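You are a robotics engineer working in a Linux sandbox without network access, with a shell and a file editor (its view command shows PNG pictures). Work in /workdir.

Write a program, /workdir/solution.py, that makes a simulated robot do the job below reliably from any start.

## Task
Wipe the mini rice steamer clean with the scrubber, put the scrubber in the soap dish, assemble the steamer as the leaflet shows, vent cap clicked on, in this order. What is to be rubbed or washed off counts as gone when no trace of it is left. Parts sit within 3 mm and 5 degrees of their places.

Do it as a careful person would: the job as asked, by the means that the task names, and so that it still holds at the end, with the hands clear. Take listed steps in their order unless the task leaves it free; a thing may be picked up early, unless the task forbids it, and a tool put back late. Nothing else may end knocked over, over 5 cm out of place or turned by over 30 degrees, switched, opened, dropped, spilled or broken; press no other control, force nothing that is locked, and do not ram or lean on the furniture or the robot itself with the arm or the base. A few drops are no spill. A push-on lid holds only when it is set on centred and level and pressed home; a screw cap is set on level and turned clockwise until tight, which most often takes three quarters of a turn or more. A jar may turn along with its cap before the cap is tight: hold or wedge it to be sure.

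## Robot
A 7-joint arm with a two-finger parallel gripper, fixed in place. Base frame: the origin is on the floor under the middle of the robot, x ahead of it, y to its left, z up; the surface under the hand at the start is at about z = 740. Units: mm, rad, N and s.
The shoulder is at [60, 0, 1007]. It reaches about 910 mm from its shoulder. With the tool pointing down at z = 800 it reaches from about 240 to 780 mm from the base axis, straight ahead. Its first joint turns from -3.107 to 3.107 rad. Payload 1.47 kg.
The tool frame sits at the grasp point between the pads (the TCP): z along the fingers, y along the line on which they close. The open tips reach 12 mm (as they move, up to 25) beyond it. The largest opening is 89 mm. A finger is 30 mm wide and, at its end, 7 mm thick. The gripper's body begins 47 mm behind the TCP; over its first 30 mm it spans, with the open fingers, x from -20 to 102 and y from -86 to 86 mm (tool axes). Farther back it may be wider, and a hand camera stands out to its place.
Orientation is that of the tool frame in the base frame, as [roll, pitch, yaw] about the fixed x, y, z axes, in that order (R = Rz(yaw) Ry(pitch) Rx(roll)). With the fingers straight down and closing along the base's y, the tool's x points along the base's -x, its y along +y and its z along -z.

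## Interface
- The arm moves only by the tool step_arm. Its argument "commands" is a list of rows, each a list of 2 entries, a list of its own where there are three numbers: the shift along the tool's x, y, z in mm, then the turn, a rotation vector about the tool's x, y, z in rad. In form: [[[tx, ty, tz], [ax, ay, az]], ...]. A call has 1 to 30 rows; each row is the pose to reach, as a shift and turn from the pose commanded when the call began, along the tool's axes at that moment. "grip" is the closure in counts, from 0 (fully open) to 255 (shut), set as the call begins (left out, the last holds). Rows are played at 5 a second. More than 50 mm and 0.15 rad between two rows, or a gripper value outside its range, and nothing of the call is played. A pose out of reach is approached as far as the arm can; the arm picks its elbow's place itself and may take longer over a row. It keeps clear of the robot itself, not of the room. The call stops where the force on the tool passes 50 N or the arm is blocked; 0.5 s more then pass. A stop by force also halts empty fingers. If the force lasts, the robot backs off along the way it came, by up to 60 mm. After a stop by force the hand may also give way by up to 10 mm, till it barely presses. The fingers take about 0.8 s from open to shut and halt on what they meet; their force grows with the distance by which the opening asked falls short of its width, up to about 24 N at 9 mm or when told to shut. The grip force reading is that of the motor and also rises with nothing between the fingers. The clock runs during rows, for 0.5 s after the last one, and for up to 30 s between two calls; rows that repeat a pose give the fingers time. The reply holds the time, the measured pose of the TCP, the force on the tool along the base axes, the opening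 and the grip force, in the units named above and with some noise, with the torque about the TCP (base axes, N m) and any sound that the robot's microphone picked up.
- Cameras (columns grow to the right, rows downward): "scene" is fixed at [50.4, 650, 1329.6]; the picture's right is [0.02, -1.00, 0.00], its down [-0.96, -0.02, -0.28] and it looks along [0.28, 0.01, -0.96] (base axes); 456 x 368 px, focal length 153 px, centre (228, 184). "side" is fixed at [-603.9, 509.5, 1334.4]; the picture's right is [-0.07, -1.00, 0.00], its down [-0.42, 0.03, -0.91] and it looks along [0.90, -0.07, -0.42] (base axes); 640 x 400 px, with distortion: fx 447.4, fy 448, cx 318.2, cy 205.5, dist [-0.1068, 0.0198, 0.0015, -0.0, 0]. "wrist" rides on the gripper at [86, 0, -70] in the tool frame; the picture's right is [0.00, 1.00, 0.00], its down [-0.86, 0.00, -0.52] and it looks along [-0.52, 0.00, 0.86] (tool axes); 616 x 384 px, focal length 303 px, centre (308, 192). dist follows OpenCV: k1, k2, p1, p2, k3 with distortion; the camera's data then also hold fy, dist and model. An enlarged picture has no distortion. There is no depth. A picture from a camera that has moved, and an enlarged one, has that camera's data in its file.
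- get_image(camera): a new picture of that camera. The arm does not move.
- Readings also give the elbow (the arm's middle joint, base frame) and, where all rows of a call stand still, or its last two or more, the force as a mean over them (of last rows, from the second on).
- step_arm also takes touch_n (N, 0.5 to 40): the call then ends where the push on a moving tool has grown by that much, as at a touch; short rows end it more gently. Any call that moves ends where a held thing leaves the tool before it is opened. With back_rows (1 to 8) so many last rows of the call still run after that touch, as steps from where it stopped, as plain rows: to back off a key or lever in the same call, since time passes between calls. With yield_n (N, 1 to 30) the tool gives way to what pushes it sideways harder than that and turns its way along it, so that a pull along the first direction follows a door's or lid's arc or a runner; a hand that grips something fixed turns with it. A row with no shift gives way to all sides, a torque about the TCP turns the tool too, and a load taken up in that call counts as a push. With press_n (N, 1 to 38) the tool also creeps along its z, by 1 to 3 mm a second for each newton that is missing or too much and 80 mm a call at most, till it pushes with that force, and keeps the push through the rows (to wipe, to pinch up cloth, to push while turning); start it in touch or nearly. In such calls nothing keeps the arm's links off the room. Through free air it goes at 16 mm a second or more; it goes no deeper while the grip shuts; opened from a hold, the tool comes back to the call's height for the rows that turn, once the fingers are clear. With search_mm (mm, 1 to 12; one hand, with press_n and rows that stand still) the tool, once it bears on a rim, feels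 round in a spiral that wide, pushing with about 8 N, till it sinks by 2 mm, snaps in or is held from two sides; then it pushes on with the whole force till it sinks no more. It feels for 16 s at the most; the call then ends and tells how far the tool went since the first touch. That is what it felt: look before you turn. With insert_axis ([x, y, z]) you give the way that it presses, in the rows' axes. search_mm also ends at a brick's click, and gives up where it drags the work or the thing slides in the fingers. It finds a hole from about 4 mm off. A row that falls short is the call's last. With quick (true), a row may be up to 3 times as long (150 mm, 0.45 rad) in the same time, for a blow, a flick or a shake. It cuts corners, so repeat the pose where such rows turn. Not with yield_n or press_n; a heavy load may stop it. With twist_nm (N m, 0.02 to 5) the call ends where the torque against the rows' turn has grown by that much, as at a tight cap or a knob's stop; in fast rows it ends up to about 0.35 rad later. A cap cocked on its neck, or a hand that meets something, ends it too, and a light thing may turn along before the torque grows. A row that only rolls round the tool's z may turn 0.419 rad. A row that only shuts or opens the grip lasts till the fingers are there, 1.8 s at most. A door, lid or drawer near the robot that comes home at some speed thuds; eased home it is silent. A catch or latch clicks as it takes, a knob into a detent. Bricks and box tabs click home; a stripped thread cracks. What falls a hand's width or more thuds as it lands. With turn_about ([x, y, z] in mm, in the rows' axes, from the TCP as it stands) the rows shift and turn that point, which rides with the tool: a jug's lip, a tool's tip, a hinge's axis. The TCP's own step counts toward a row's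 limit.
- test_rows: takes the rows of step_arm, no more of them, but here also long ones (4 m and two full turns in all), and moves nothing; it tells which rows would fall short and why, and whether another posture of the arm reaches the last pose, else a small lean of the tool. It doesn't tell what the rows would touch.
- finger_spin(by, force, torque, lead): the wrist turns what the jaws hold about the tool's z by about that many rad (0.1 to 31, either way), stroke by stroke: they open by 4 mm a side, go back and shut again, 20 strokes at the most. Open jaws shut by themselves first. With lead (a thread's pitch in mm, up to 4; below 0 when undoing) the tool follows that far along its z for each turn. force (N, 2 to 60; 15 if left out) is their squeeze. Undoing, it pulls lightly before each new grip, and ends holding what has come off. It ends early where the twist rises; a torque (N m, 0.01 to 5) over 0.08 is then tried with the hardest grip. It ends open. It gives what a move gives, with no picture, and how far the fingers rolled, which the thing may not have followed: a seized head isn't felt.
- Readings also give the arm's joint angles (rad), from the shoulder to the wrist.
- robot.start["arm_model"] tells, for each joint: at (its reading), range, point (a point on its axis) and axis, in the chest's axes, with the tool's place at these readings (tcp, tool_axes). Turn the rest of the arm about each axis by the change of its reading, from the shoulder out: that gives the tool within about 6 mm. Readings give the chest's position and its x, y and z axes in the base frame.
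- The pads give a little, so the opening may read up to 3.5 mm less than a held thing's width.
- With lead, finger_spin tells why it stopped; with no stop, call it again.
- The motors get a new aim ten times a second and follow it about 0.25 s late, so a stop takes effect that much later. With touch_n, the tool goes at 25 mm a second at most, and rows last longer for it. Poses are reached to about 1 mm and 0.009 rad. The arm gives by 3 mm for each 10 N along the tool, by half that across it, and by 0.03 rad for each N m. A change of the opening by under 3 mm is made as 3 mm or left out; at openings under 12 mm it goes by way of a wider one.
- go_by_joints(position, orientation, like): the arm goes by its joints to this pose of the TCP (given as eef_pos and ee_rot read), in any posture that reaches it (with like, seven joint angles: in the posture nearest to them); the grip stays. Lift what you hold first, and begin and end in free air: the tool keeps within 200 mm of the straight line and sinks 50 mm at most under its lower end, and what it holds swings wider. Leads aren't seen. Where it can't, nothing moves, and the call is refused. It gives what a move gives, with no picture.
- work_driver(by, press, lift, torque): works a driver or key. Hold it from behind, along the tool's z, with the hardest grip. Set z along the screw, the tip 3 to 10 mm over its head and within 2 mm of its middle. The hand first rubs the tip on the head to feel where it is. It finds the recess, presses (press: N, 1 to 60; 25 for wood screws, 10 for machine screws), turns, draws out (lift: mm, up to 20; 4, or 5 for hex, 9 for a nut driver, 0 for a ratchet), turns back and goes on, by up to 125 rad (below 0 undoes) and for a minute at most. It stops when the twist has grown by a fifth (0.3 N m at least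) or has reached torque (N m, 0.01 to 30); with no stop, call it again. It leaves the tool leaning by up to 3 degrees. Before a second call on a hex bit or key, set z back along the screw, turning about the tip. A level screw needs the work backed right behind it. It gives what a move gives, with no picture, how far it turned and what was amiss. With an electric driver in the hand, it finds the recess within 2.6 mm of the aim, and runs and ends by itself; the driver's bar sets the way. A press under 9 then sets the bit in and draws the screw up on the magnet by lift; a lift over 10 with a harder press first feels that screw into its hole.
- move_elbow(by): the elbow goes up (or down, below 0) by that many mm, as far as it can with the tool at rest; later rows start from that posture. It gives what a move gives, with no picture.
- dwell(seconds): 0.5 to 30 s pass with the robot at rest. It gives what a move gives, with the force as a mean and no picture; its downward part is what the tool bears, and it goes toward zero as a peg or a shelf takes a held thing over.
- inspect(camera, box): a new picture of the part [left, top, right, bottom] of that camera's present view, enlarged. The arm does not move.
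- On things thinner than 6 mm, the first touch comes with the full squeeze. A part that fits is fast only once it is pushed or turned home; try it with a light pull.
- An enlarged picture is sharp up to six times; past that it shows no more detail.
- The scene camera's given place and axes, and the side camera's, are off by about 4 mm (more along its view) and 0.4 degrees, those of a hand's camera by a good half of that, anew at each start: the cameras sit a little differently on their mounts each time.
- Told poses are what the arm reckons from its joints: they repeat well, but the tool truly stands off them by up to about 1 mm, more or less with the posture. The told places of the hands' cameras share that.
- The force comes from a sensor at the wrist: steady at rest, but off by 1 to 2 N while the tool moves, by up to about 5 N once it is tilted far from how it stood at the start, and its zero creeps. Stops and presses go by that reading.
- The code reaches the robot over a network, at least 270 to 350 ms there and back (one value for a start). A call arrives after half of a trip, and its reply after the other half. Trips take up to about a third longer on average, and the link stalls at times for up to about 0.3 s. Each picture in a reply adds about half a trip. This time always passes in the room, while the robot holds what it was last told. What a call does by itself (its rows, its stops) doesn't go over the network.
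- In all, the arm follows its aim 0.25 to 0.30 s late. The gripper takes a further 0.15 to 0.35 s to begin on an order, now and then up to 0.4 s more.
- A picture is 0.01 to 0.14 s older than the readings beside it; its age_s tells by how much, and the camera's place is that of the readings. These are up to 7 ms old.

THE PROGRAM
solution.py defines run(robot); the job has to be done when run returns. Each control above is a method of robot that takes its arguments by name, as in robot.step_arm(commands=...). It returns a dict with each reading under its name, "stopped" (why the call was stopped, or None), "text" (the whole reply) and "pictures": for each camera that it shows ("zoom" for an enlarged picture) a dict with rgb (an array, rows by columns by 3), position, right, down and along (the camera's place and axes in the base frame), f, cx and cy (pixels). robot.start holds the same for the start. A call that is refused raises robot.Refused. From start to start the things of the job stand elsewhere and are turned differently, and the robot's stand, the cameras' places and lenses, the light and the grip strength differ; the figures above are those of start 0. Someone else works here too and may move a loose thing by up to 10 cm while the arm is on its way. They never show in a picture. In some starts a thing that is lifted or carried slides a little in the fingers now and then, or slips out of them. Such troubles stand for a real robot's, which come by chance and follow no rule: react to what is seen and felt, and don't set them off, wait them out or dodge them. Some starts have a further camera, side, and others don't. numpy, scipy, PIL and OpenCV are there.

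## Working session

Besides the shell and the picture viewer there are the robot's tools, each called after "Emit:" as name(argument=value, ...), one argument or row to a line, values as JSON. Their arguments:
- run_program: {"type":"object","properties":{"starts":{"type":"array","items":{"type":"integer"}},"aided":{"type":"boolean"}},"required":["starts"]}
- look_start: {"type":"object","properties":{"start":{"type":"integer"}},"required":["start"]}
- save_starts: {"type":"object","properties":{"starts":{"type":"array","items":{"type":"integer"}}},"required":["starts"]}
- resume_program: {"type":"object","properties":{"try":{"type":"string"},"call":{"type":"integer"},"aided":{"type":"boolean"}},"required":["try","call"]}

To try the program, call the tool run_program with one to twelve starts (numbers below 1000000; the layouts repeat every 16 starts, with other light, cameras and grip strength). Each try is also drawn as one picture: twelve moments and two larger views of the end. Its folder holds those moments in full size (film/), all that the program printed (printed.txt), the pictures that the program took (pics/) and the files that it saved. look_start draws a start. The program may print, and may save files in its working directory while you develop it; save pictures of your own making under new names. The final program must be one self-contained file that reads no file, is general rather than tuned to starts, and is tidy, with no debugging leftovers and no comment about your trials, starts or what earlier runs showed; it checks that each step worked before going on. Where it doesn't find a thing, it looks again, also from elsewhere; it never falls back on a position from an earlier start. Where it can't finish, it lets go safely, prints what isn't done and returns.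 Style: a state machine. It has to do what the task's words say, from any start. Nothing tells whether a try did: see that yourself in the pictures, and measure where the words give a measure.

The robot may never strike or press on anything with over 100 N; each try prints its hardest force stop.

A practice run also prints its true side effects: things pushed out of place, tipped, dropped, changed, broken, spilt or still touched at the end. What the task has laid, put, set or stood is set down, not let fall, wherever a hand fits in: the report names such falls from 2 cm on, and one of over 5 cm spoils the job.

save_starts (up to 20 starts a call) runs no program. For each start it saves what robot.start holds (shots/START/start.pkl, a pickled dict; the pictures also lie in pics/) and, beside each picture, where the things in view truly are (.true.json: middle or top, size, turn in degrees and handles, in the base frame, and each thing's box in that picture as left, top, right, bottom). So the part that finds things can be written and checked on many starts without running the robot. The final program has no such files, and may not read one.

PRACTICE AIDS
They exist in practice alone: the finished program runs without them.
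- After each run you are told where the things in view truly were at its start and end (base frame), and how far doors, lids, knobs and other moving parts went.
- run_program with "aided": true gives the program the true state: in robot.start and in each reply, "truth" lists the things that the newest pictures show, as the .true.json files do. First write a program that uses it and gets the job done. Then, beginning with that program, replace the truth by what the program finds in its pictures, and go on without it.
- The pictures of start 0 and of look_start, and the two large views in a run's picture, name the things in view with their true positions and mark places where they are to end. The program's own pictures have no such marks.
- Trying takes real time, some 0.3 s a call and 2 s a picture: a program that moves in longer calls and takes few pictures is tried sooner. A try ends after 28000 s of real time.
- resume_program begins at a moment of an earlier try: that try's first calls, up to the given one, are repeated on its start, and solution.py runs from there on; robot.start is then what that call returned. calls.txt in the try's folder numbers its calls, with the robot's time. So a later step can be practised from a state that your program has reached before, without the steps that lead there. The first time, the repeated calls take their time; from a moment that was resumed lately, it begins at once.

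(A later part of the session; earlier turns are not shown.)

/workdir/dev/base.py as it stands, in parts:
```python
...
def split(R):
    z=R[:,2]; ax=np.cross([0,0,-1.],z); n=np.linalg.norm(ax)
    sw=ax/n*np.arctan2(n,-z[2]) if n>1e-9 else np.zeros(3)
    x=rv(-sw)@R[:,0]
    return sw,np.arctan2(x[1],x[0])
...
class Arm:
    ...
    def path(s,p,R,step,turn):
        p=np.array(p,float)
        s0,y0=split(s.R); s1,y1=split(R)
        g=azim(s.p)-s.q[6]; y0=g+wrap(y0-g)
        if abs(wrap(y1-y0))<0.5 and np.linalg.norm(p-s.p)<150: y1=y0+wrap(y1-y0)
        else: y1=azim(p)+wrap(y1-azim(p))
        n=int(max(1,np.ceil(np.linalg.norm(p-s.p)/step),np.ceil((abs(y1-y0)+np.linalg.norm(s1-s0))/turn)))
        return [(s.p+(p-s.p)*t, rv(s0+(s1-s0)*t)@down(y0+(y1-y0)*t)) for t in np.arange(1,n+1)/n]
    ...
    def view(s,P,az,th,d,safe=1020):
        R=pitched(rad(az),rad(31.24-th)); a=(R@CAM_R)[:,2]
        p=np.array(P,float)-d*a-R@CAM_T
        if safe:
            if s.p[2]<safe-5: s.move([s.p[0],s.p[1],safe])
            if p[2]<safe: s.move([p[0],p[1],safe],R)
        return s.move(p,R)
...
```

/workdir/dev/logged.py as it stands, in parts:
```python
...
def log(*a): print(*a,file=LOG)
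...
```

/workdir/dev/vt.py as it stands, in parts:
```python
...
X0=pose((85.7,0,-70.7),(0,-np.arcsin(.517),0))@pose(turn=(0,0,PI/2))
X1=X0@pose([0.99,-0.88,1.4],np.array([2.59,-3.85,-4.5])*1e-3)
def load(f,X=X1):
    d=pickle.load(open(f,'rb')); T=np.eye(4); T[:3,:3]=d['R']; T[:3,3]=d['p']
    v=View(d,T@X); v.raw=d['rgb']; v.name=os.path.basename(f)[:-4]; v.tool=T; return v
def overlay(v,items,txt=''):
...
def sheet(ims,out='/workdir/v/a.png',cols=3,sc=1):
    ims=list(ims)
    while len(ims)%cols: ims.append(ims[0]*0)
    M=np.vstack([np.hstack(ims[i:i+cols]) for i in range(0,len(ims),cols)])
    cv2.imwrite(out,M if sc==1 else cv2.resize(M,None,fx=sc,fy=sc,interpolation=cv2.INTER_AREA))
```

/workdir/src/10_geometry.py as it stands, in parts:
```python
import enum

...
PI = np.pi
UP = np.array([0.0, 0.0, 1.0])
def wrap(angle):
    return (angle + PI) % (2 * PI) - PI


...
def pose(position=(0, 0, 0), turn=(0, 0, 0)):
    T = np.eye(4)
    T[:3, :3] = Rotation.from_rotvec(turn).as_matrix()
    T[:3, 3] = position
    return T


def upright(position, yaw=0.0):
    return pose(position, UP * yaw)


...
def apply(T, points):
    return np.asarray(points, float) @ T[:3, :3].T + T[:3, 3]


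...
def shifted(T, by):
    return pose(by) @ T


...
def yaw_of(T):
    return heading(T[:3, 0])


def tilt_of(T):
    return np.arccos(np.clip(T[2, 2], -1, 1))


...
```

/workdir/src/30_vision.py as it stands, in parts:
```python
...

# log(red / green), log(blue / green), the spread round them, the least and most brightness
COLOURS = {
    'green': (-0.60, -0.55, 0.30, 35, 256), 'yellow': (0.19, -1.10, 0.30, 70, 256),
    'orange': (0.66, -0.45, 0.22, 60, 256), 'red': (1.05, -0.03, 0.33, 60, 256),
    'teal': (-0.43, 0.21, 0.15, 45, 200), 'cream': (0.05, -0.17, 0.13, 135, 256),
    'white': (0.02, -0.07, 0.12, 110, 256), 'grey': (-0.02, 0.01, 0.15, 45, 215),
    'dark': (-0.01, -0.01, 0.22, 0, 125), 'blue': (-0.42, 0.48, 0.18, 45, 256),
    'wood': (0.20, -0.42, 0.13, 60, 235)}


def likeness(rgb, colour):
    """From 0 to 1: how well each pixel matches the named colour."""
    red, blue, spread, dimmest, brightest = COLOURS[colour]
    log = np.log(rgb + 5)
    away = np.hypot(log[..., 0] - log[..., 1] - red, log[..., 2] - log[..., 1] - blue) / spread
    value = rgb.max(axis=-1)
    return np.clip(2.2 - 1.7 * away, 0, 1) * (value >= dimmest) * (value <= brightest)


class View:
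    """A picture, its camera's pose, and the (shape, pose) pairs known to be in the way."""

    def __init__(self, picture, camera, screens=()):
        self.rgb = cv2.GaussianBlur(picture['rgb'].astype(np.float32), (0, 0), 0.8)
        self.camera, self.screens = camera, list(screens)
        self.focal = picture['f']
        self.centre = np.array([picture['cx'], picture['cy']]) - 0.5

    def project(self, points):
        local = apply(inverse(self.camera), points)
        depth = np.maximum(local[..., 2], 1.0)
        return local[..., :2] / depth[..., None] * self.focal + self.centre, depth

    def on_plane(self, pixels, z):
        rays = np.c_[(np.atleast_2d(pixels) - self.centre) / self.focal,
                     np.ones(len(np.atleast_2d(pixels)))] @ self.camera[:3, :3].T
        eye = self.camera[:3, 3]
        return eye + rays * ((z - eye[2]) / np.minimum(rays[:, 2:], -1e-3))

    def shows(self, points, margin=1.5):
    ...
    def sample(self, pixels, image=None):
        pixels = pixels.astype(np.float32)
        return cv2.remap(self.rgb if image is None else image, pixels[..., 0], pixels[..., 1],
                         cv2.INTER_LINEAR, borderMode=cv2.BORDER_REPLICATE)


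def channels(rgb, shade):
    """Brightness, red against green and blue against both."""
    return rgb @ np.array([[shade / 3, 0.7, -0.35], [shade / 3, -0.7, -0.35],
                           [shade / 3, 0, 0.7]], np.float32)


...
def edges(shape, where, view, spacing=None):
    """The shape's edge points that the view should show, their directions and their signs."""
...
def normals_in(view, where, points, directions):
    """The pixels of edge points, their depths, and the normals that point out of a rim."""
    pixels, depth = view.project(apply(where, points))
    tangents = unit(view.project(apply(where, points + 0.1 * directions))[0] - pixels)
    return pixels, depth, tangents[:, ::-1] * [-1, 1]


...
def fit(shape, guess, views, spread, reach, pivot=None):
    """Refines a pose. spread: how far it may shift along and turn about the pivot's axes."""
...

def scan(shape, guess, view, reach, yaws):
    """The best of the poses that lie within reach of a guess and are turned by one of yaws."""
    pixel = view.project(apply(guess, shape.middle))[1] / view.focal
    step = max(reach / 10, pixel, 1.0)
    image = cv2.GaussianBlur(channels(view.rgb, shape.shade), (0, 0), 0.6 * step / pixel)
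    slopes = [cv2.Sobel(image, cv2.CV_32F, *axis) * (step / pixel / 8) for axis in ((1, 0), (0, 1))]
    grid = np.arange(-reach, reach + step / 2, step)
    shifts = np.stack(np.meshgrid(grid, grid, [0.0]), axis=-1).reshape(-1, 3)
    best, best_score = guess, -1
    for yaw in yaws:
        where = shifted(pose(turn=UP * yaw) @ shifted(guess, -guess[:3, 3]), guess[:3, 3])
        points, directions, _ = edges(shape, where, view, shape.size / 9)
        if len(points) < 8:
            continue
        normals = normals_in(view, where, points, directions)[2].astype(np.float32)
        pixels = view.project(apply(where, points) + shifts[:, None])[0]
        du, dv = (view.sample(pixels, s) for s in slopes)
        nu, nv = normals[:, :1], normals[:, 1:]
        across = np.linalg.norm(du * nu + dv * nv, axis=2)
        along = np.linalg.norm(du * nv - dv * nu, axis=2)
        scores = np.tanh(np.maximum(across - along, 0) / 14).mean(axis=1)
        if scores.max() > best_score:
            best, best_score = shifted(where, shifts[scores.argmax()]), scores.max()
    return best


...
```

View /workdir/v/a.png

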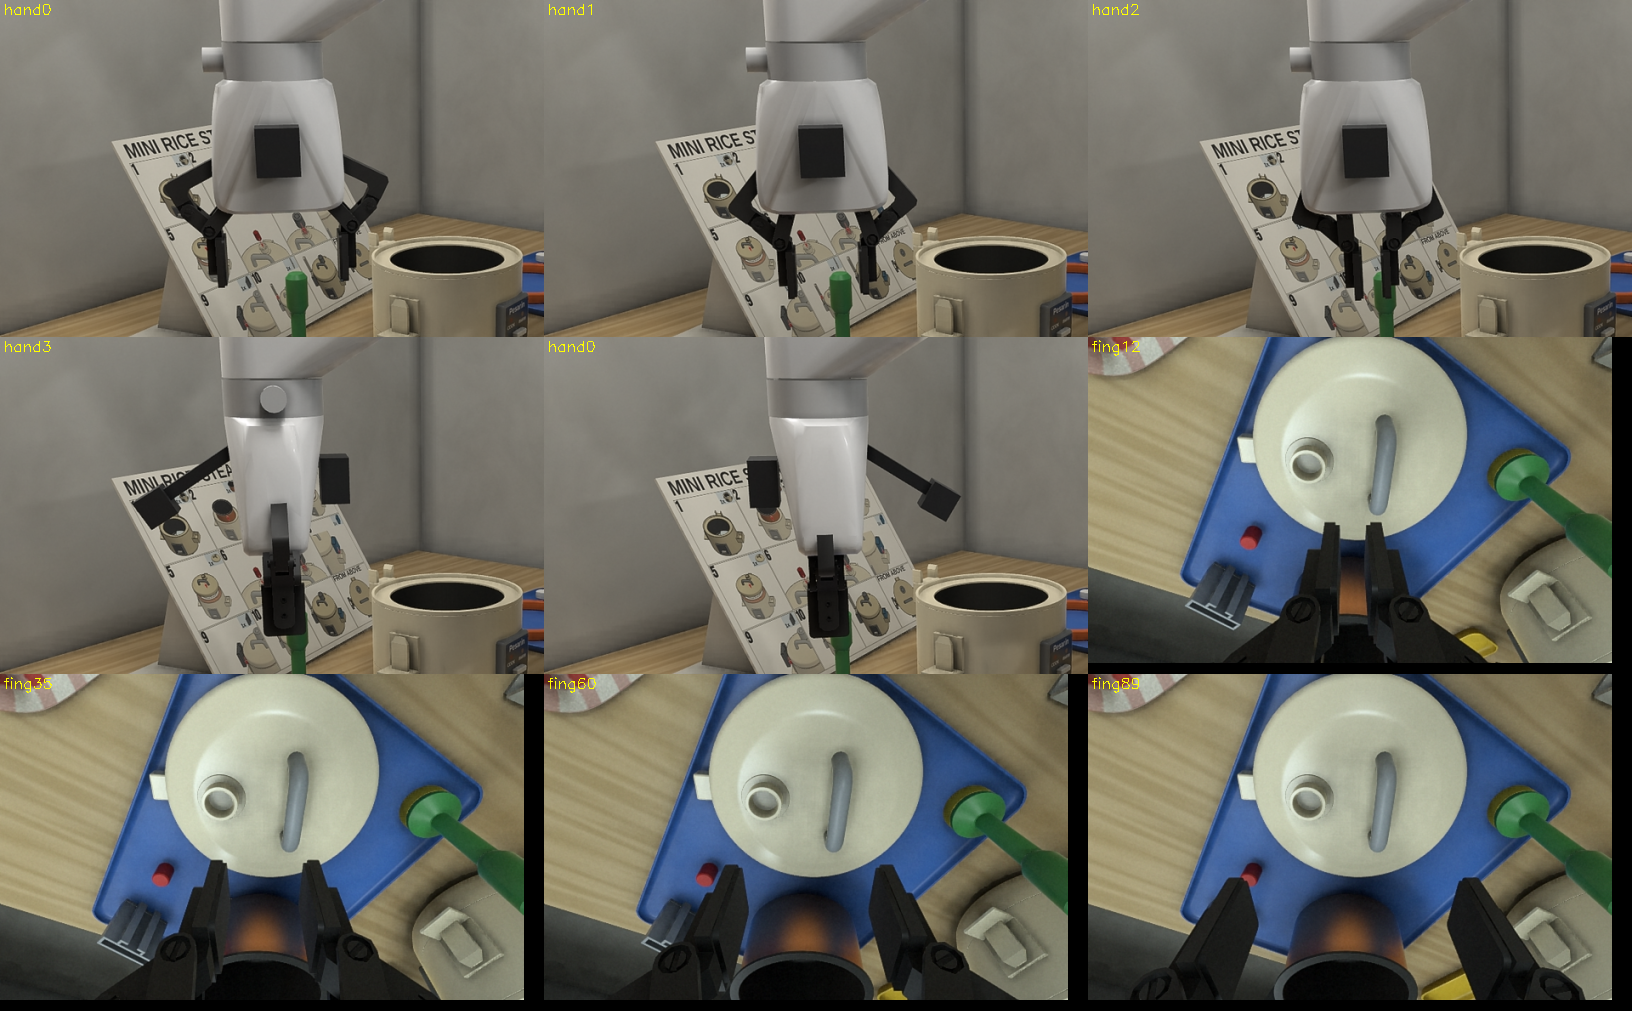

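```bash
cd /workdir; cat > src/20_shapes.py <<'E'
# ---------------------------------------------------------------------------------------
# The shapes of the things. Each has its origin in the middle of its foot, z up.
# ---------------------------------------------------------------------------------------

def circle(radius, z, at=(0, 0)):
    angles = np.linspace(0, 2 * PI, 72 if radius > 30 else 36, endpoint=False)
    return np.c_[at[0] + radius * np.cos(angles), at[1] + radius * np.sin(angles),
                 np.full(len(angles), z)]


def lathe(*profile, at=(0, 0)):
    """The points of a round body, from its (radius, z) pairs."""
    return np.vstack([circle(radius, z, at) for radius, z in profile])


def rectangle(x0, x1, y0, y1, z):
    return np.array([[x0, y0, z], [x1, y0, z], [x1, y1, z], [x0, y1, z]], float)


def block(x0, x1, y0, y1, z0, z1):
    return np.vstack([rectangle(x0, x1, y0, y1, z0), rectangle(x0, x1, y0, y1, z1)])


def rounded(half_x, half_y, radius, z):
    points = circle(radius, z)
    quadrant = np.sign(np.roll(points, -1, 0) + points)[:, :2]
    points[:, :2] += quadrant * [half_x - radius, half_y - radius]
    return points


def slab(half_outline, z0, z1):
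    """A flat piece that is symmetric about the x axis."""
    return np.array([[x, side * y, z] for x, y in half_outline for side in (1, -1)
                     for z in (z0, z1)], float)


def ball(centre, radius):
    rings = [(radius * np.cos(a), radius * np.sin(a)) for a in np.radians(range(-75, 90, 30))]
    return lathe(*rings)[::3] + centre


class Solid:
    """A convex body. If opaque it hides what lies behind it; if outlined its outline shows."""

    def __init__(self, *points, outlined=True, opaque=True):
        points = np.vstack(points)
        hull = ConvexHull(points)
        self.points, self.faces = points[hull.vertices], points[hull.simplices]
        self.planes = np.unique(hull.equations.round(4), axis=0)
        self.outlined, self.opaque = outlined, opaque

    def hides(self, points, eye, margin):
        """Which points cannot be seen from eye, with the body grown by margin."""
        if not self.opaque:
            return np.zeros(len(points), bool)
        a = points @ self.planes[:, :3].T + self.planes[:, 3] - margin
        b = self.planes[:, :3] @ eye + self.planes[:, 3] - margin
        t = a / np.where(np.abs(a - b) < 1e-9, 1e-9, a - b)
        enter = np.where(a > b, t, 0).max(axis=1)
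        leave = np.where(a < b, t, 1).min(axis=1)
        return np.maximum(enter, 0) < np.minimum(leave, 1)

    def distances(self, points):
        return (points @ self.planes[:, :3].T + self.planes[:, 3]).max(axis=1)

    def skin(self):
        """Points all over the surface, some 6 mm apart."""
        a, b, c = self.faces.transpose(1, 0, 2)
        areas = np.linalg.norm(np.cross(b - a, c - a), axis=1) / 2
        chance = np.random.default_rng(0)
        chosen = chance.choice(len(areas), int(areas.sum() / 36), p=areas / areas.sum())
        weights = chance.dirichlet(np.ones(3), len(chosen))
        return np.vstack([self.points, np.einsum('nk,nkx->nx', weights, self.faces[chosen])])


def bulk(*points):
    """A body whose outline is too soft or too faint to go by."""
    return Solid(*points, outlined=False)


def wall(inner, outer, z0, z1):
    """A ring wall, in convex pieces."""
    rings = [circle(radius, z)[::6] for radius in (inner / np.cos(PI / 12), outer) for z in (z0, z1)]
    return [bulk(*[ring[[i - 1, i]] for ring in rings]) for i in range(12)]


class Rim:
    """A sharp closed edge. With a window, it shows only through that other loop.
    bright is 1 or -1 where its inner side is the brighter or the darker one."""

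    def __init__(self, points, bright=0, window=None):
        self.points, self.bright, self.window = points, bright, window


class Shape:
    """spots: for each colour, points that show it. symmetry: how often the shape repeats in a
    turn (0: round). shade: what a change of brightness counts at its edges, beside one of hue."""

    def __init__(self, name, solids, rims=(), spots=None, symmetry=0, shade=0.5):
        self.name, self.solids, self.rims = name, solids, rims
        self.spots = {colour: np.array(points, float) for colour, points in (spots or {}).items()}
        self.symmetry, self.shade = symmetry, shade
        self.points = np.vstack([solid.points for solid in solids])
        self.radius = np.hypot(self.points[:, 0], self.points[:, 1]).max()
        self.height = self.points[:, 2].max()
        self.size = max(self.radius, self.height / 2)
        self.middle = UP * self.height / 2

    @functools.cached_property
    def skin(self):
        return np.vstack([solid.skin() for solid in self.solids if solid.opaque])

    def yaws(self, count):
        """So many turns in a full circle, less those that look the same."""
        return np.arange(count // self.symmetry if self.symmetry else 1) * 2 * PI / count


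DECK_Z, PLATE_Z = 120.5, 45.2
WELL_RADIUS, PLATE_RADIUS = 69.5, 55.8

# The steamer's x points to the pocket for the drip cup, its y to the fork for the lid's tab.
STEAMER = Shape(
    'steamer',
    [bulk(lathe((80, 6), (91, 30), (91, DECK_Z - 1))),
     bulk(block(89, 124.3, -29.8, 29.8, 55.5, 78.7)),
     bulk(block(-30, 30, -99, -85, 25, 85)),
     Solid(block(-118.5, -94, -19.5, 19.5, 53.3, 55.5)),
     Solid(block(-102.3, -98.9, -10.8, 10.8, 55.5, 87.9), rectangle(-101.5, -100.5, -6.2, 6.2, 96.1)),
     bulk(block(-18.5, -13, 93.3, 106, 112, 138)), bulk(block(13, 18.5, 93.3, 106, 112, 138))],
    [Rim(circle(WELL_RADIUS, DECK_Z), -1), Rim(circle(91.7, 126.1)),
     Rim(rectangle(-18.5, -15.9, 93.3, 106, 143.2), 1), Rim(rectangle(15.9, 18.5, 93.3, 106, 143.2), 1),
     Rim(rectangle(94.1, 121.7, -27, 27, 78.7), -1), Rim(rectangle(85, 124.3, -29.8, 29.8, 78.7), 1)],
    {'cream': circle(79, DECK_Z)[::6], 'dark': circle(64, DECK_Z)[::6]}, symmetry=1, shade=0.8)

SCRUBBER = Shape(
    'scrubber',
    [Solid(lathe((8, 86.5), (11.8, 91.9), (11.8, 124.6), (8.1, 129.3))),
     Solid(lathe((8, 26), (8, 87.5))),
     Solid(lathe((22.7, 0), (22.9, 13), (22.9, 18.7), (8, 30)))],
    spots={'green': [(0, 0, z) for z in (35, 65, 100, 115, 128)]}, shade=0.25)

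DISH = Shape(
    'soap dish', [Solid(rounded(52.5, 32.1, 16.5, 0), rounded(55, 35.1, 16.5, 12.4))],
    spots={'yellow': [(x, y, 6) for x in (-40, 0, 40) for y in (-20, 20)]}, symmetry=2, shade=0.2)

POT = Shape(
    'pot', [bulk(lathe((58, 0), (67, 9), (67, 84))), Solid(lathe((73.6, 84.1), (73.6, 86.4)))],
    [Rim(circle(64.8, 86.4), -1)],
    {'dark': lathe((69, 86.4), (50, 86.4), (25, 86.4))[::9]}, shade=0.8)

BASKET = Shape(
    'basket', [Solid(lathe((72.8, 31.9), (72.8, 34.4))), bulk(lathe((50, 0), (62, 32)))],
    [Rim(circle(60.4, 34.4), -1), Rim(circle(7.9, 34.4), 1)],
    {'white': np.vstack([circle(66.5, 34.4)[::6], [(0, 0, 34.4)]])}, shade=0.8)

RING = Shape(
    'sealing ring',
    [Solid(lathe((83.7, 0), (85.4, 1.7), (85.4, 14.4), (83.7, 16.1)), opaque=False),
     *wall(77, 84.5, 1, 15)],
    [Rim(circle(76.2, 14), window=circle(76.3, 1.8)), Rim(circle(76.2, 1.8), window=circle(76.3, 14))],
    {'orange': circle(80.8, 14)[::6]}, shade=0.2)

# The lid's y points to its tab.
SOCKET = (0, 41.9)
LID = Shape(
    'lid',
    [Solid(lathe((92, 5.2), (91.7, 15.5), (89, 20.2), (82, 24), (70, 27), (40, 30.5), (5, 31.5))),
     Solid(block(-11.6, 11.6, 88, 105.2, 5.8, 12.8)),
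     bulk(*[ball((x, -9, z), 6.5) for x, z in ((-24, 56.5), (24, 56.5), (-31, 49), (31, 49),
                                               (-33.5, 33), (33.5, 33))]),
     bulk(lathe((14.3, 28), (14.3, 40.3), at=SOCKET))],
    [Rim(circle(11.5, 40.6, SOCKET), -1), Rim(circle(14.3, 40.6, SOCKET), 1)],
    {'cream': circle(72, 26)[::6], 'grey': [(x, -9, 60) for x in (-20, 0, 20)]},
    symmetry=1, shade=0.7)

VALVE = Shape(
    'valve', [Solid(lathe((7.8, 0), (9.22, 1.4), (9.22, 19.3), (7.9, 20.6)))],
    spots={'red': [(0, 0, 10), (3, 0, 18), (-3, 0, 18)]}, shade=0.2)

CAP = Shape(
    'vent cap', [Solid(lathe((18.9, 0), (18.9, 26.6)))], [Rim(circle(18.9, 26.6))],
    {'grey': circle(15, 26.6)[::6]})

CUP = Shape(
    'drip cup', [Solid(rounded(12.1, 25, 4.3, 0), rounded(12.8, 25.6, 4.3, 47))],
    spots={'teal': [(0, y, z) for y in (-16, 0, 16) for z in (15, 32)]}, symmetry=2, shade=0.3)

# The holder's x points to its channel, which takes the steamer's rail.
HOLDER = Shape(
    'paddle holder',
    [Solid(block(-11.6, 3.15, -29.8, 29.8, 0, 54.4)),
     bulk(block(3.15, 11.1, 12.2, 14.9, 0, 54.4)), Solid(block(8.25, 11.1, 5.5, 14.9, 0, 54.4)),
     bulk(block(3.15, 11.1, -14.9, -12.2, 0, 54.4)), Solid(block(8.25, 11.1, -14.9, -5.5, 0, 54.4))],
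    [Rim(rectangle(-8.9, 0.25, -27, 27, 54.4), -1), Rim(rectangle(-11.6, 3.15, -29.8, 29.8, 54.4), 1),
     Rim(rectangle(8.25, 11.1, 5.5, 14.9, 54.4), 1), Rim(rectangle(8.25, 11.1, -14.9, -5.5, 54.4), 1)],
    {'slate': [(-4, y, z) for y in (-20, 0, 20) for z in (30, 52)]}, symmetry=1, shade=0.7)

# The paddle lies flat, with its x toward the end of the handle.
PADDLE = Shape(
    'paddle',
    [Solid(slab([(-80, 13.7), (-78.5, 17.9), (-75, 21.6), (-70, 24.7), (-23, 24.7), (-17, 19.5),
                 (-6, 8.4)], 4.2, 8.6)),
     Solid(slab([(-7.3, 7.7), (71, 9.5), (76, 8), (79, 4.6)], 1, 12.2))],
    spots={'white': [(-65, 0, 8), (-45, 14, 8), (-45, -14, 8), (-25, 0, 8), (10, 0, 11),
                     (40, 0, 11), (68, 0, 11)]}, symmetry=1)


def fingertip(gap):
    """How far the fingers reach beyond the TCP at an opening."""
    return 25 - 13 * (max(gap - 15, 0) / 74) ** 2.3


@functools.cache
def hand(gap, whole=True):
    """The gripper in the tool's frame, or its fingers alone."""
    tip, y = fingertip(gap), gap / 2
    knuckle_y, knuckle_z = 53 + 0.39 * gap, -35 - 0.38 * gap
    solids = []
    for side in ([1, 1, 1], [1, -1, 1]):
        solids += [
            bulk(block(-15, 15, y, y + 6.5, tip - 42, tip) * side),
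            bulk(rectangle(-15, 15, y + 1, y + 12.5, tip - 10) * side,
                 rectangle(-15, 15, y + 1, y + 14, tip - 30) * side),
            bulk(rectangle(-15, 15, y + 1, y + 14, tip - 30) * side,
                 block(-15, 15, y + 2, y + 22, tip - 50, tip - 38) * side),
            bulk(rectangle(-9, 9, y + 2, y + 22, tip - 38) * side, rectangle(-9, 9, 20, 50, -75) * side,
                 block(-9, 9, knuckle_y - 5, knuckle_y, knuckle_z - 8, knuckle_z + 5) * side)]
    if whole:
        solids += [bulk(rectangle(-24, 24, -51, 51, -47), block(-45, 45, -60, 60, -260, -160)),
                   bulk(block(-54, -25, -18, 18, -122, -80)),
                   bulk(block(72, 108, -14, 14, -100, -60), rectangle(30, 40, -5, 5, -130))]
    return Shape('hand', solids)


E
sed -i 's/^import enum$/import enum\nimport functools/' src/10_geometry.py
cat > dev/c1.py <<'E'
exec(open('/workdir/dev/vt.py').read())
NAMES={'scrubber':SCRUBBER,'mini rice steamer':STEAMER,'wand dish':DISH,'mini steamer pot':POT,'steam basket':BASKET,'sealing ring':RING,'mini steamer lid':LID,'steam valve':VALVE,'drip cup':CUP,'paddle holder':HOLDER,'mini rice paddle':PADDLE,'vent cap':CAP}
def truth_poses(L):
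    out={}
    for t in L:
        s=NAMES.get(t['name'])
        if s is None: continue
        y=np.radians(t['yaw']); c=np.array(t.get('centre',t.get('top')),float); c[2]=t['foot_top_z'][0]-(.4 if t['foot_top_z'][0]>742 else 0) if 'foot_top_z' in t else 740
        if s is PADDLE: y-=np.radians(38.4)
        T=upright(c,y)
        if s is STEAMER: T=T@pose((-3,-1.5,0))
        if s is LID: T=T@pose((0,-6.6,0))
        out[s]=T
    return out
def start_truth(n):
    L=[]
    for f in glob.glob(f'/workdir/shots/{n%16}/pics/*.true.json'): L+=__import__('json').load(open(f))['things']
    return truth_poses(L)
RUNS={int(d.split('start')[1]):d for d in sorted(glob.glob('/workdir/runs/00[789]_*')) if os.path.exists(d+'/survey2.pkl')}
def surveys(n):
    vs=[load(f,X0) for f in sorted(glob.glob(RUNS[n]+'/survey*.pkl'))]
    for v in vs: v.screens=[(hand(89,False),v.tool)]
    return vs
E
cat > /tmp/t.py <<'E'
exec(open('/workdir/dev/c1.py').read())
ims=[]
for g in (12,35,60,89):
    v=load(f'/workdir/runs/010_start6/fing{g}.pkl',X0); v.screens=[(hand(g,False),v.tool)]
    uv=np.stack(np.meshgrid(np.arange(0,616,2),np.arange(0,384,2)),-1).reshape(-1,2); P=v.on_plane(uv,700); m=v.shows(P).reshape(192,308)
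    m=cv2.resize(m.astype(np.uint8),(616,384)); im=cv2.convertScaleAbs(v.raw[...,::-1],alpha=1.4); im[cv2.Canny(m*255,50,100)>0]=(0,0,255); ims.append(im)
sheet(ims,cols=4,sc=.65)
import collections
S=collections.defaultdict(list)
for n in sorted(RUNS):
    tr=start_truth(n)
    for v in surveys(n):
        lg=np.log(v.rgb+5); ch=np.stack([lg[...,0]-lg[...,1],lg[...,2]-lg[...,1]],-1); val=v.rgb.max(-1)
        w=np.array([.2,-.42])
        for r in (.3,.15,.1): m=(np.linalg.norm(ch-w,axis=-1)<r)&(val>50); w=np.median(ch[m],0)
        wv=np.median(val[m]); S['wood raw'].append([*w,wv,m.mean()]); ch=ch-w+[.2,-.42]
        b=(ch[...,1]-ch[...,0]>.5); S['blue'].append([*np.median(ch[b],0),np.median(val[b]),0])
        for s,T in tr.items():
            for c,sp in s.spots.items():
                p=apply(T,sp)
                if v.shows(p).all():
                    u=v.project(p)[0][None]
                    for a,b in zip(v.sample(u,ch.astype(np.float32))[0],v.sample(u,val)[0]): S[s.name+' '+c].append([*a,b,b/wv])
for k,x in S.items():
    x=np.array(x); print('%-22s'%k,len(x),*[np.percentile(x[:,i],[5,50,95]) for i in range(4)])
E
python /tmp/t.py
```

```text
wood raw               33 [0.08 0.13 0.2 ] [-0.32 -0.31 -0.28] [108.33 134.37 164.07] [0.25 0.36 0.44]
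blue                   33 [-0.34 -0.3  -0.26] [0.31 0.33 0.35] [ 92.59 109.83 124.99] [0. 0. 0.]
scrubber green         85 [-0.74 -0.59 -0.42] [-0.75 -0.66 -0.44] [ 56.5   81.35 138.14] [0.44 0.55 1.06]
pot dark               220 [0.02 0.06 0.1 ] [-0.23 -0.15 -0.12] [ 6.48 41.74 80.37] [0.05 0.27 0.56]
lid cream              168 [0.09 0.1  0.11] [-0.28 -0.27 -0.23] [172.4  200.12 227.32] [1.13 1.33 1.51]
lid grey               57 [0.03 0.08 0.1 ] [-0.27 -0.21 -0.12] [100.44 144.42 206.39] [0.65 1.04 1.46]
valve red              54 [0.7  0.96 1.22] [-0.19 -0.16 -0.01] [ 55.37 162.93 187.99] [0.41 1.11 1.23]
paddle holder slate    72 [-0.01  0.02  0.05] [-0.13 -0.11 -0.03] [ 30.04  63.42 147.64] [0.19 0.45 0.96]
sealing ring orange    228 [0.59 0.73 0.76] [-0.84 -0.74 -0.27] [ 98.62 143.79 176.53] [0.74 1.15 1.42]
drip cup teal          96 [-0.42 -0.33 -0.29] [0.05 0.08 0.12] [ 72.43 101.92 128.77] [0.62 0.85 1.02]
paddle white           98 [0.05 0.06 0.07] [-0.18 -0.17 -0.16] [141.68 162.79 189.67] [1.13 1.35 1.48]
vent cap grey          108 [-0.02  0.02  0.03] [-0.12 -0.11 -0.02] [ 89.01 108.21 130.83] [0.62 0.9  1.09]
steamer cream          144 [0.08 0.1  0.11] [-0.29 -0.27 -0.23] [161.09 189.8  228.59] [1.18 1.43 1.73]
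steamer dark           144 [0.03 0.06 0.1 ] [-0.24 -0.16 -0.13] [18.57 29.12 92.89] [0.13 0.21 0.66]
soap dish yellow       60 [0.2  0.22 0.24] [-1.2  -0.98 -0.81] [149.51 171.64 194.81] [1.13 1.28 1.46]
basket white           39 [0.06 0.06 0.06] [-0.18 -0.17 -0.16] [151.17 162.12 194.87] [1.29 1.39 1.52]
```

View /workdir/v/a.png

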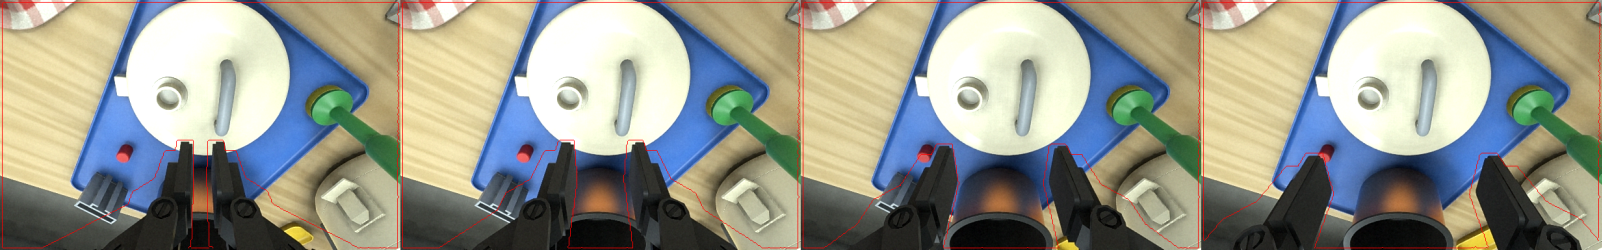

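```bash
cd /workdir; python - <<'E'
s=open('src/30_vision.py').read()
a=s.index('# log(red / green)'); b=s.index('class View')
s=s[:a]+'''# log(red / green), log(blue / green), the spread round them, the least and most brightness
COLOURS = {
    'green': (-0.65, -0.52, 0.35, 30, 999), 'yellow': (0.16, -0.90, 0.35, 70, 999),
    'orange': (0.64, -0.45, 0.38, 60, 999), 'red': (0.95, -0.04, 0.42, 45, 999),
    'teal': (-0.40, 0.18, 0.17, 45, 200), 'cream': (0.04, -0.15, 0.09, 115, 999),
    'white': (0.00, -0.06, 0.08, 110, 999), 'grey': (-0.04, 0.01, 0.12, 55, 190),
    'slate': (-0.04, 0.02, 0.16, 15, 190), 'dark': (0.00, -0.03, 0.20, 0, 105),
    'blue': (-0.38, 0.46, 0.22, 35, 999), 'wood': (0.15, -0.32, 0.13, 45, 999)}


def hues(rgb):
    log = np.log(rgb + 5)
    return np.stack([log[..., 0] - log[..., 1], log[..., 2] - log[..., 1]], axis=-1)


def likeness(rgb, colour):
    """From 0 to 1: how well each pixel matches the named colour."""
    red, blue, spread, dimmest, brightest = COLOURS[colour]
    away = np.linalg.norm(hues(rgb) - np.float32([red, blue]), axis=-1) / spread
    value = rgb.max(axis=-1)
    return np.clip(2.2 - 1.7 * away, 0, 1) * (value >= dimmest) * (value <= brightest)


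def white_balance(rgb):
    """Gains for red, green and blue that give the table its usual colour."""
    rgb = cv2.blur(rgb.astype(np.float32), (5, 5))
    seen, wood = hues(rgb)[rgb.max(axis=-1) > 50], np.array(COLOURS['wood'][:2])
    found = wood
    for within in (0.22, 0.12, 0.08):
        near = np.linalg.norm(seen - found, axis=1) < within
        if near.mean() > 0.05:
            found = np.median(seen[near], axis=0)
    red, blue = np.exp(wood - found)
    return np.float32([red, 1, blue])


'''+s[b:]
s=s.replace('''    def __init__(self, picture, camera, screens=()):
        self.rgb = cv2.GaussianBlur(picture['rgb'].astype(np.float32), (0, 0), 0.8)
''','''    def __init__(self, picture, camera, gains=1.0, screens=()):
        self.rgb = cv2.GaussianBlur(picture['rgb'].astype(np.float32), (0, 0), 0.8) * gains
''')
a=s.index('def scan(')
s=s[:a]+'''def turned(where, yaw):
    """The pose turned about the vertical through its own origin."""
    return upright(where[:3, 3], yaw) @ shifted(where, -where[:3, 3])


def scan(shape, guess, view, reach, yaws):
    """The best of the poses that lie within reach of a guess and are turned by one of yaws."""
    pixel = view.project(apply(guess, shape.middle))[1] / view.focal
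    step = max(reach / 8, pixel, 1.0)
    image = cv2.GaussianBlur(channels(view.rgb, shape.shade), (0, 0), 0.6 * step / pixel)
    slopes = [cv2.Sobel(image, cv2.CV_32F, *axis) * (step / pixel / 8) for axis in ((1, 0), (0, 1))]
    grid = np.arange(-(reach // step), reach // step + 1) * step
    shifts = np.stack(np.meshgrid(grid, grid, [0.0]), axis=-1).reshape(-1, 3)
    best, best_score = guess, -1
    for yaw in yaws:
        where = turned(guess, yaw)
        points, directions, _ = edges(shape, where, view, min(shape.size / 9, 5))
        if len(points) < 8:
            continue
        normals = normals_in(view, where, points, directions)[2].astype(np.float32)
        pixels = view.project(apply(where, points) + shifts[:, None])[0]
        du, dv = (view.sample(pixels, s) for s in slopes)
        nu, nv = normals[:, :1], normals[:, 1:]
        across = np.linalg.norm(du * nu + dv * nv, axis=2)
        along = np.linalg.norm(du * nv - dv * nu, axis=2)
        scores = np.tanh(np.maximum(across - along, 0) / 10).mean(axis=1)
        if scores.max() > best_score:
            best, best_score = shifted(where, shifts[scores.argmax()]), scores.max()
    return best


def colour_share(shape, where, view):
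    """How well the shape's spots show their colours."""
    share = 1.0
    for colour, spots in shape.spots.items():
        spots = apply(where, spots)
        spots = spots[view.shows(spots, 0)]
        share *= likeness(view.sample(view.project(spots)[0][None]), colour).mean() if len(spots) else 0
    return share


def candidates(shape, rest, view, z):
    """Places at height z where the colours are those of the shape, with bare ground round it."""
    height, width = view.rgb.shape[:2]
    corners = view.on_plane([(0, 0), (width, 0), (0, height), (width, height)], z)
    low = np.maximum(corners.min(axis=0), view.camera[:3, 3] - 600)
    high = np.minimum(corners.max(axis=0), view.camera[:3, 3] + 600)
    grid = np.stack(np.meshgrid(np.arange(low[0], high[0], 4), np.arange(low[1], high[1], 4), [z]),
                    axis=-1).reshape(-1, 3)
    images = {colour: likeness(view.rgb, colour).astype(np.float32)
              for colour in (*shape.spots, 'wood', 'blue')}
    ground = np.maximum(images['wood'], images['blue'])

    def shown(image, places, offsets):
        pixels = view.project(places[:, None] + offsets)[0]
        within = ((pixels > 0) & (pixels < [width, height])).all(axis=2)
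        return within * np.vstack([view.sample(pixels[i:i + 30000], image)
                                   for i in range(0, len(pixels), 30000)])

    points = apply(rest, shape.points)
    sides = circle(1, 0)[::3]
    outline = points[(points @ sides.T).argmax(axis=0)] * [1, 1, 0] + 7 * sides
    found = [np.zeros((0, 5))]
    for yaw in np.arange(24) * PI / 12 if shape.radius < 85 and not looks_round(shape, rest) else [0]:
        turn, places, scores = upright((0, 0, 0), yaw), grid, np.ones(len(grid))
        for colour, spots in shape.spots.items():
            if len(places):
                scores = scores * shown(images[colour], places, apply(turn @ rest, spots)).mean(axis=1)
                places, scores = places[scores > 0.45], scores[scores > 0.45]
        if len(places):
            bare = np.maximum(*[shown(ground, places, apply(turn, outline) + UP * level_z)
                                for level_z in (0, points[:, 2].max())])
            found.append(np.c_[scores ** 2 * bare.mean(axis=1), places, np.full(len(places), yaw)])
    found, best = np.vstack(found), []
    while len(best) < 3 and len(found) and found[:, 0].max() > 0.15:
        _, *place, yaw = found[found[:, 0].argmax()]
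        best.append(upright(place, yaw) @ rest)
        found = found[np.linalg.norm(found[:, 1:4] - place, axis=1) > max(shape.size, 25)]
    return best


def looks_round(shape, rest):
    return shape.symmetry == 0 and tilt_of(rest) < 0.1


def detect(shape, rest, view, z):
    """Fits of a shape that rests in that way at about height z, anywhere in the view."""
    fits = []
    spread = (8, 8, 2.5, 0, 0, 0 if looks_round(shape, rest) else 0.15)
    for guess in candidates(shape, rest, view, z):
        if shape.radius < 85 and not looks_round(shape, rest):
            guess = scan(shape, guess, view, 10, np.arange(36) * PI / 18)
        else:
            guess = scan(shape, guess, view, 10, [0])
            if shape.symmetry:
                guess = fit(shape, guess, [view], (8, 8, 2.5, 0, 0, 0), 3).pose
                guess = scan(shape, guess, view, 0, np.arange(120) * PI / 60)
        found = fit(shape, guess, [view], spread, 3)
        found.colour = colour_share(shape, found.pose, view)
        fits.append(found)
    return fits


'''
open('src/30_vision.py','w').write(s)
s=open('src/20_shapes.py').read()
s=s.replace("{'cream': circle(72, 26)[::6], 'grey': [(x, -9, 60) for x in (-20, 0, 20)]},\n    symmetry=1","{'cream': lathe((80, 24), (58, 28))[::6]}, symmetry=1")
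open('src/20_shapes.py','w').write(s)
s=open('dev/vt.py').read()
s=s.replace("v=View(d,T@X);","v=View(d,T@X,white_balance(d['rgb']) if wb else 1.0);").replace("def load(f,X=X1):","def load(f,X=X1,wb=True):")
open('dev/vt.py','w').write(s)
E
cat > dev/c2.py <<'E'
exec(open('/workdir/dev/c1.py').read())
import collections
R=collections.defaultdict(list); W=collections.defaultdict(list); TT=collections.Counter()
for n in sorted(RUNS):
    tr=start_truth(n); got=set()
    for v in surveys(n):
        for s,T in tr.items():
            t=time.time(); F=detect(s,np.eye(4),v,742); TT[s.name]+=time.time()-t
            for f in F:
                d=np.hypot(*(f.pose-T)[:2,3]); dy=np.degrees(abs(wrap((yaw_of(f.pose)-yaw_of(T))*s.symmetry)))/max(1,s.symmetry)
                if d<7 and dy<8: R[s.name].append((f.share,f.colour,d,dy,f.count)); got.add(s) if f.share>.55 and f.colour>.5 else 0
                elif f.share>.4 and f.colour>.4: W[s.name].append('%d%s s%.2f c%.2f d%d y%d n%d'%(n,v.name[-1].translate(str.maketrans('012','abc')),f.share,f.colour,d,dy,f.count))
    print(n,'missing',[s.name for s in tr if s not in got])
for k,x in R.items():
    x=np.array(x); print('%-14s'%k,len(x),'t%.2f'%(TT[k]/33),*[np.percentile(x[:,i],[0,25,50,100]) for i in range(4)],'\n     wrong:',W[k])
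E
time python dev/c2.py
```

```text
0 missing []
2 missing []
3 missing ['scrubber', 'pot', 'lid', 'valve', 'paddle holder']
4 missing ['paddle holder']
5 missing ['paddle']
6 missing []
7 missing []
8 missing []
10 missing ['paddle holder']
11 missing []
13 missing []
scrubber       16 t0.08 [0.88 0.93 0.94 0.99] [0.8  0.96 1.   1.  ] [0.82 1.41 2.25 6.15] [0. 0. 0. 0.] 
     wrong: ['5c s0.42 c0.98 d8 y0 n109']
pot            18 t0.21 [0.88 0.97 0.99 1.  ] [0.98 1.   1.   1.  ] [0.58 1.12 1.81 5.59] [0. 0. 0. 0.] 
     wrong: []
lid            16 t0.54 [0.42 0.82 0.96 1.  ] [0.95 1.   1.   1.  ] [0.72 1.52 2.09 5.83] [0.08 0.23 0.29 4.09] 
     wrong: ['0c s0.85 c1.00 d7 y110 n67', '4c s0.69 c0.94 d8 y21 n72', '10c s0.43 c0.95 d8 y1 n102']
valve          16 t0.08 [0.77 0.85 0.93 1.  ] [0. 1. 1. 1.] [1.09 1.64 2.94 6.84] [0. 0. 0. 0.] 
     wrong: ['5a s0.45 c0.57 d199 y0 n163', '5b s0.78 c1.00 d12 y0 n168', '5c s1.00 c1.00 d7 y0 n163', '5c s0.40 c0.40 d196 y0 n163', '7c s0.80 c1.00 d13 y0 n163']
paddle holder  10 t1.70 [0.69 0.96 0.98 0.99] [1. 1. 1. 1.] [0.79 1.28 1.99 5.97] [0.03 0.16 0.27 0.52] 
     wrong: ['4a s0.58 c1.00 d12 y179 n179', '5a s0.55 c0.81 d252 y169 n11', '5c s0.43 c0.84 d389 y5 n146', '6a s0.59 c0.87 d278 y105 n27', '6c s0.74 c1.00 d7 y179 n366', '6c s0.50 c1.00 d498 y150 n22', '8b s0.49 c0.67 d22 y179 n364', '10b s0.94 c1.00 d14 y179 n144', '11c s0.56 c1.00 d17 y178 n250']
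basket         18 t0.12 [0.96 0.99 1.   1.  ] [0.91 1.   1.   1.  ] [0.47 2.06 3.12 5.83] [0. 0. 0. 0.] 
     wrong: []
sealing ring   22 t0.11 [0.91 0.96 1.   1.  ] [0.85 0.9  0.99 1.  ] [0.61 1.29 1.97 5.42] [0. 0. 0. 0.] 
     wrong: []
drip cup       20 t0.81 [0.57 1.   1.   1.  ] [0.64 1.   1.   1.  ] [0.87 2.33 3.31 6.93] [0.   0.07 0.17 1.59] 
     wrong: ['0b s0.41 c0.78 d22 y87 n157', '0c s0.40 c0.50 d16 y88 n157', '2b s0.45 c0.83 d19 y6 n157', '4b s0.52 c0.96 d18 y9 n157', '5c s0.72 c1.00 d11 y82 n36', '6b s0.54 c0.67 d14 y64 n157', '6b s0.40 c0.67 d23 y32 n157', '7b s0.45 c0.50 d19 y89 n157', '8c s0.48 c0.90 d14 y14 n92', '8c s0.53 c0.50 d35 y75 n106', '8c s0.41 c0.55 d30 y14 n87', '10a s0.75 c1.00 d22 y89 n80', '10c s0.55 c0.67 d21 y83 n123', '13b s0.52 c0.71 d16 y2 n157']
paddle         14 t1.05 [0.59 0.95 0.98 1.  ] [1. 1. 1. 1.] [0.87 1.28 2.08 6.79] [0.   0.06 0.25 2.63] 
     wrong: ['0a s0.56 c0.52 d970 y130 n54', '0c s0.43 c0.57 d188 y164 n51', '2b s0.44 c0.99 d440 y82 n68', '2c s0.46 c1.00 d190 y2 n50', '3a s0.52 c0.50 d254 y166 n42', '3b s0.45 c0.80 d208 y125 n56', '4a s0.41 c0.61 d520 y82 n87', '4b s0.47 c0.66 d365 y85 n72', '5c s0.46 c0.54 d393 y91 n74', '6a s0.47 c1.00 d654 y176 n55', '6b s0.44 c0.57 d187 y29 n89', '6b s0.43 c0.61 d490 y111 n89', '6c s0.41 c0.60 d229 y4 n46', '7a s0.42 c0.62 d520 y112 n43', '7c s0.41 c0.57 d185 y10 n78', '10c s0.89 c1.00 d7 y0 n46', '13a s0.52 c0.56 d630 y100 n56']
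vent cap       19 t0.14 [0.42 0.93 0.94 1.  ] [1. 1. 1. 1.] [0.87 1.77 2.12 5.78] [0. 0. 0. 0.] 
     wrong: ['2a s0.44 c0.83 d555 y0 n275', '2c s0.45 c0.95 d372 y0 n275', '3c s0.41 c0.91 d215 y0 n275', '4a s0.90 c0.50 d636 y0 n52', '4c s0.44 c0.86 d172 y0 n275', '5a s0.62 c0.42 d614 y0 n275', '5c s0.49 c0.50 d635 y0 n264', '6b s0.44 c0.89 d180 y0 n275', '7a s0.45 c0.50 d624 y0 n275', '8b s0.42 c0.83 d692 y0 n275', '8c s0.44 c0.78 d167 y0 n275', '10a s0.41 c0.99 d182 y0 n275', '10b s0.64 c0.49 d665 y0 n151', '10c s0.45 c0.78 d91 y0 n143', '11a s0.43 c0.59 d498 y0 n275', '11c s0.44 c1.00 d297 y0 n275', '13a s0.63 c0.74 d637 y0 n275', '13a s0.54 c0.80 d661 y0 n275']
steamer        12 t0.31 [0.73 0.85 0.9  0.97] [0.75 0.96 1.   1.  ] [0.21 0.88 1.49 4.96] [0.03 0.2  0.41 0.89] 
     wrong: ['4a s0.68 c1.00 d1 y81 n91', '5c s0.95 c1.00 d0 y87 n151']
soap dish      14 t0.73 [0.82 1.   1.   1.  ] [1. 1. 1. 1.] [0.49 1.81 2.47 6.75] [0.07 0.21 0.29 0.71] 
     wrong: ['2b s0.81 c0.75 d8 y6 n42', '7a s0.67 c0.87 d4 y8 n39']
real	3m16.126s
user	3m5.998s
sys	0m5.361s
```

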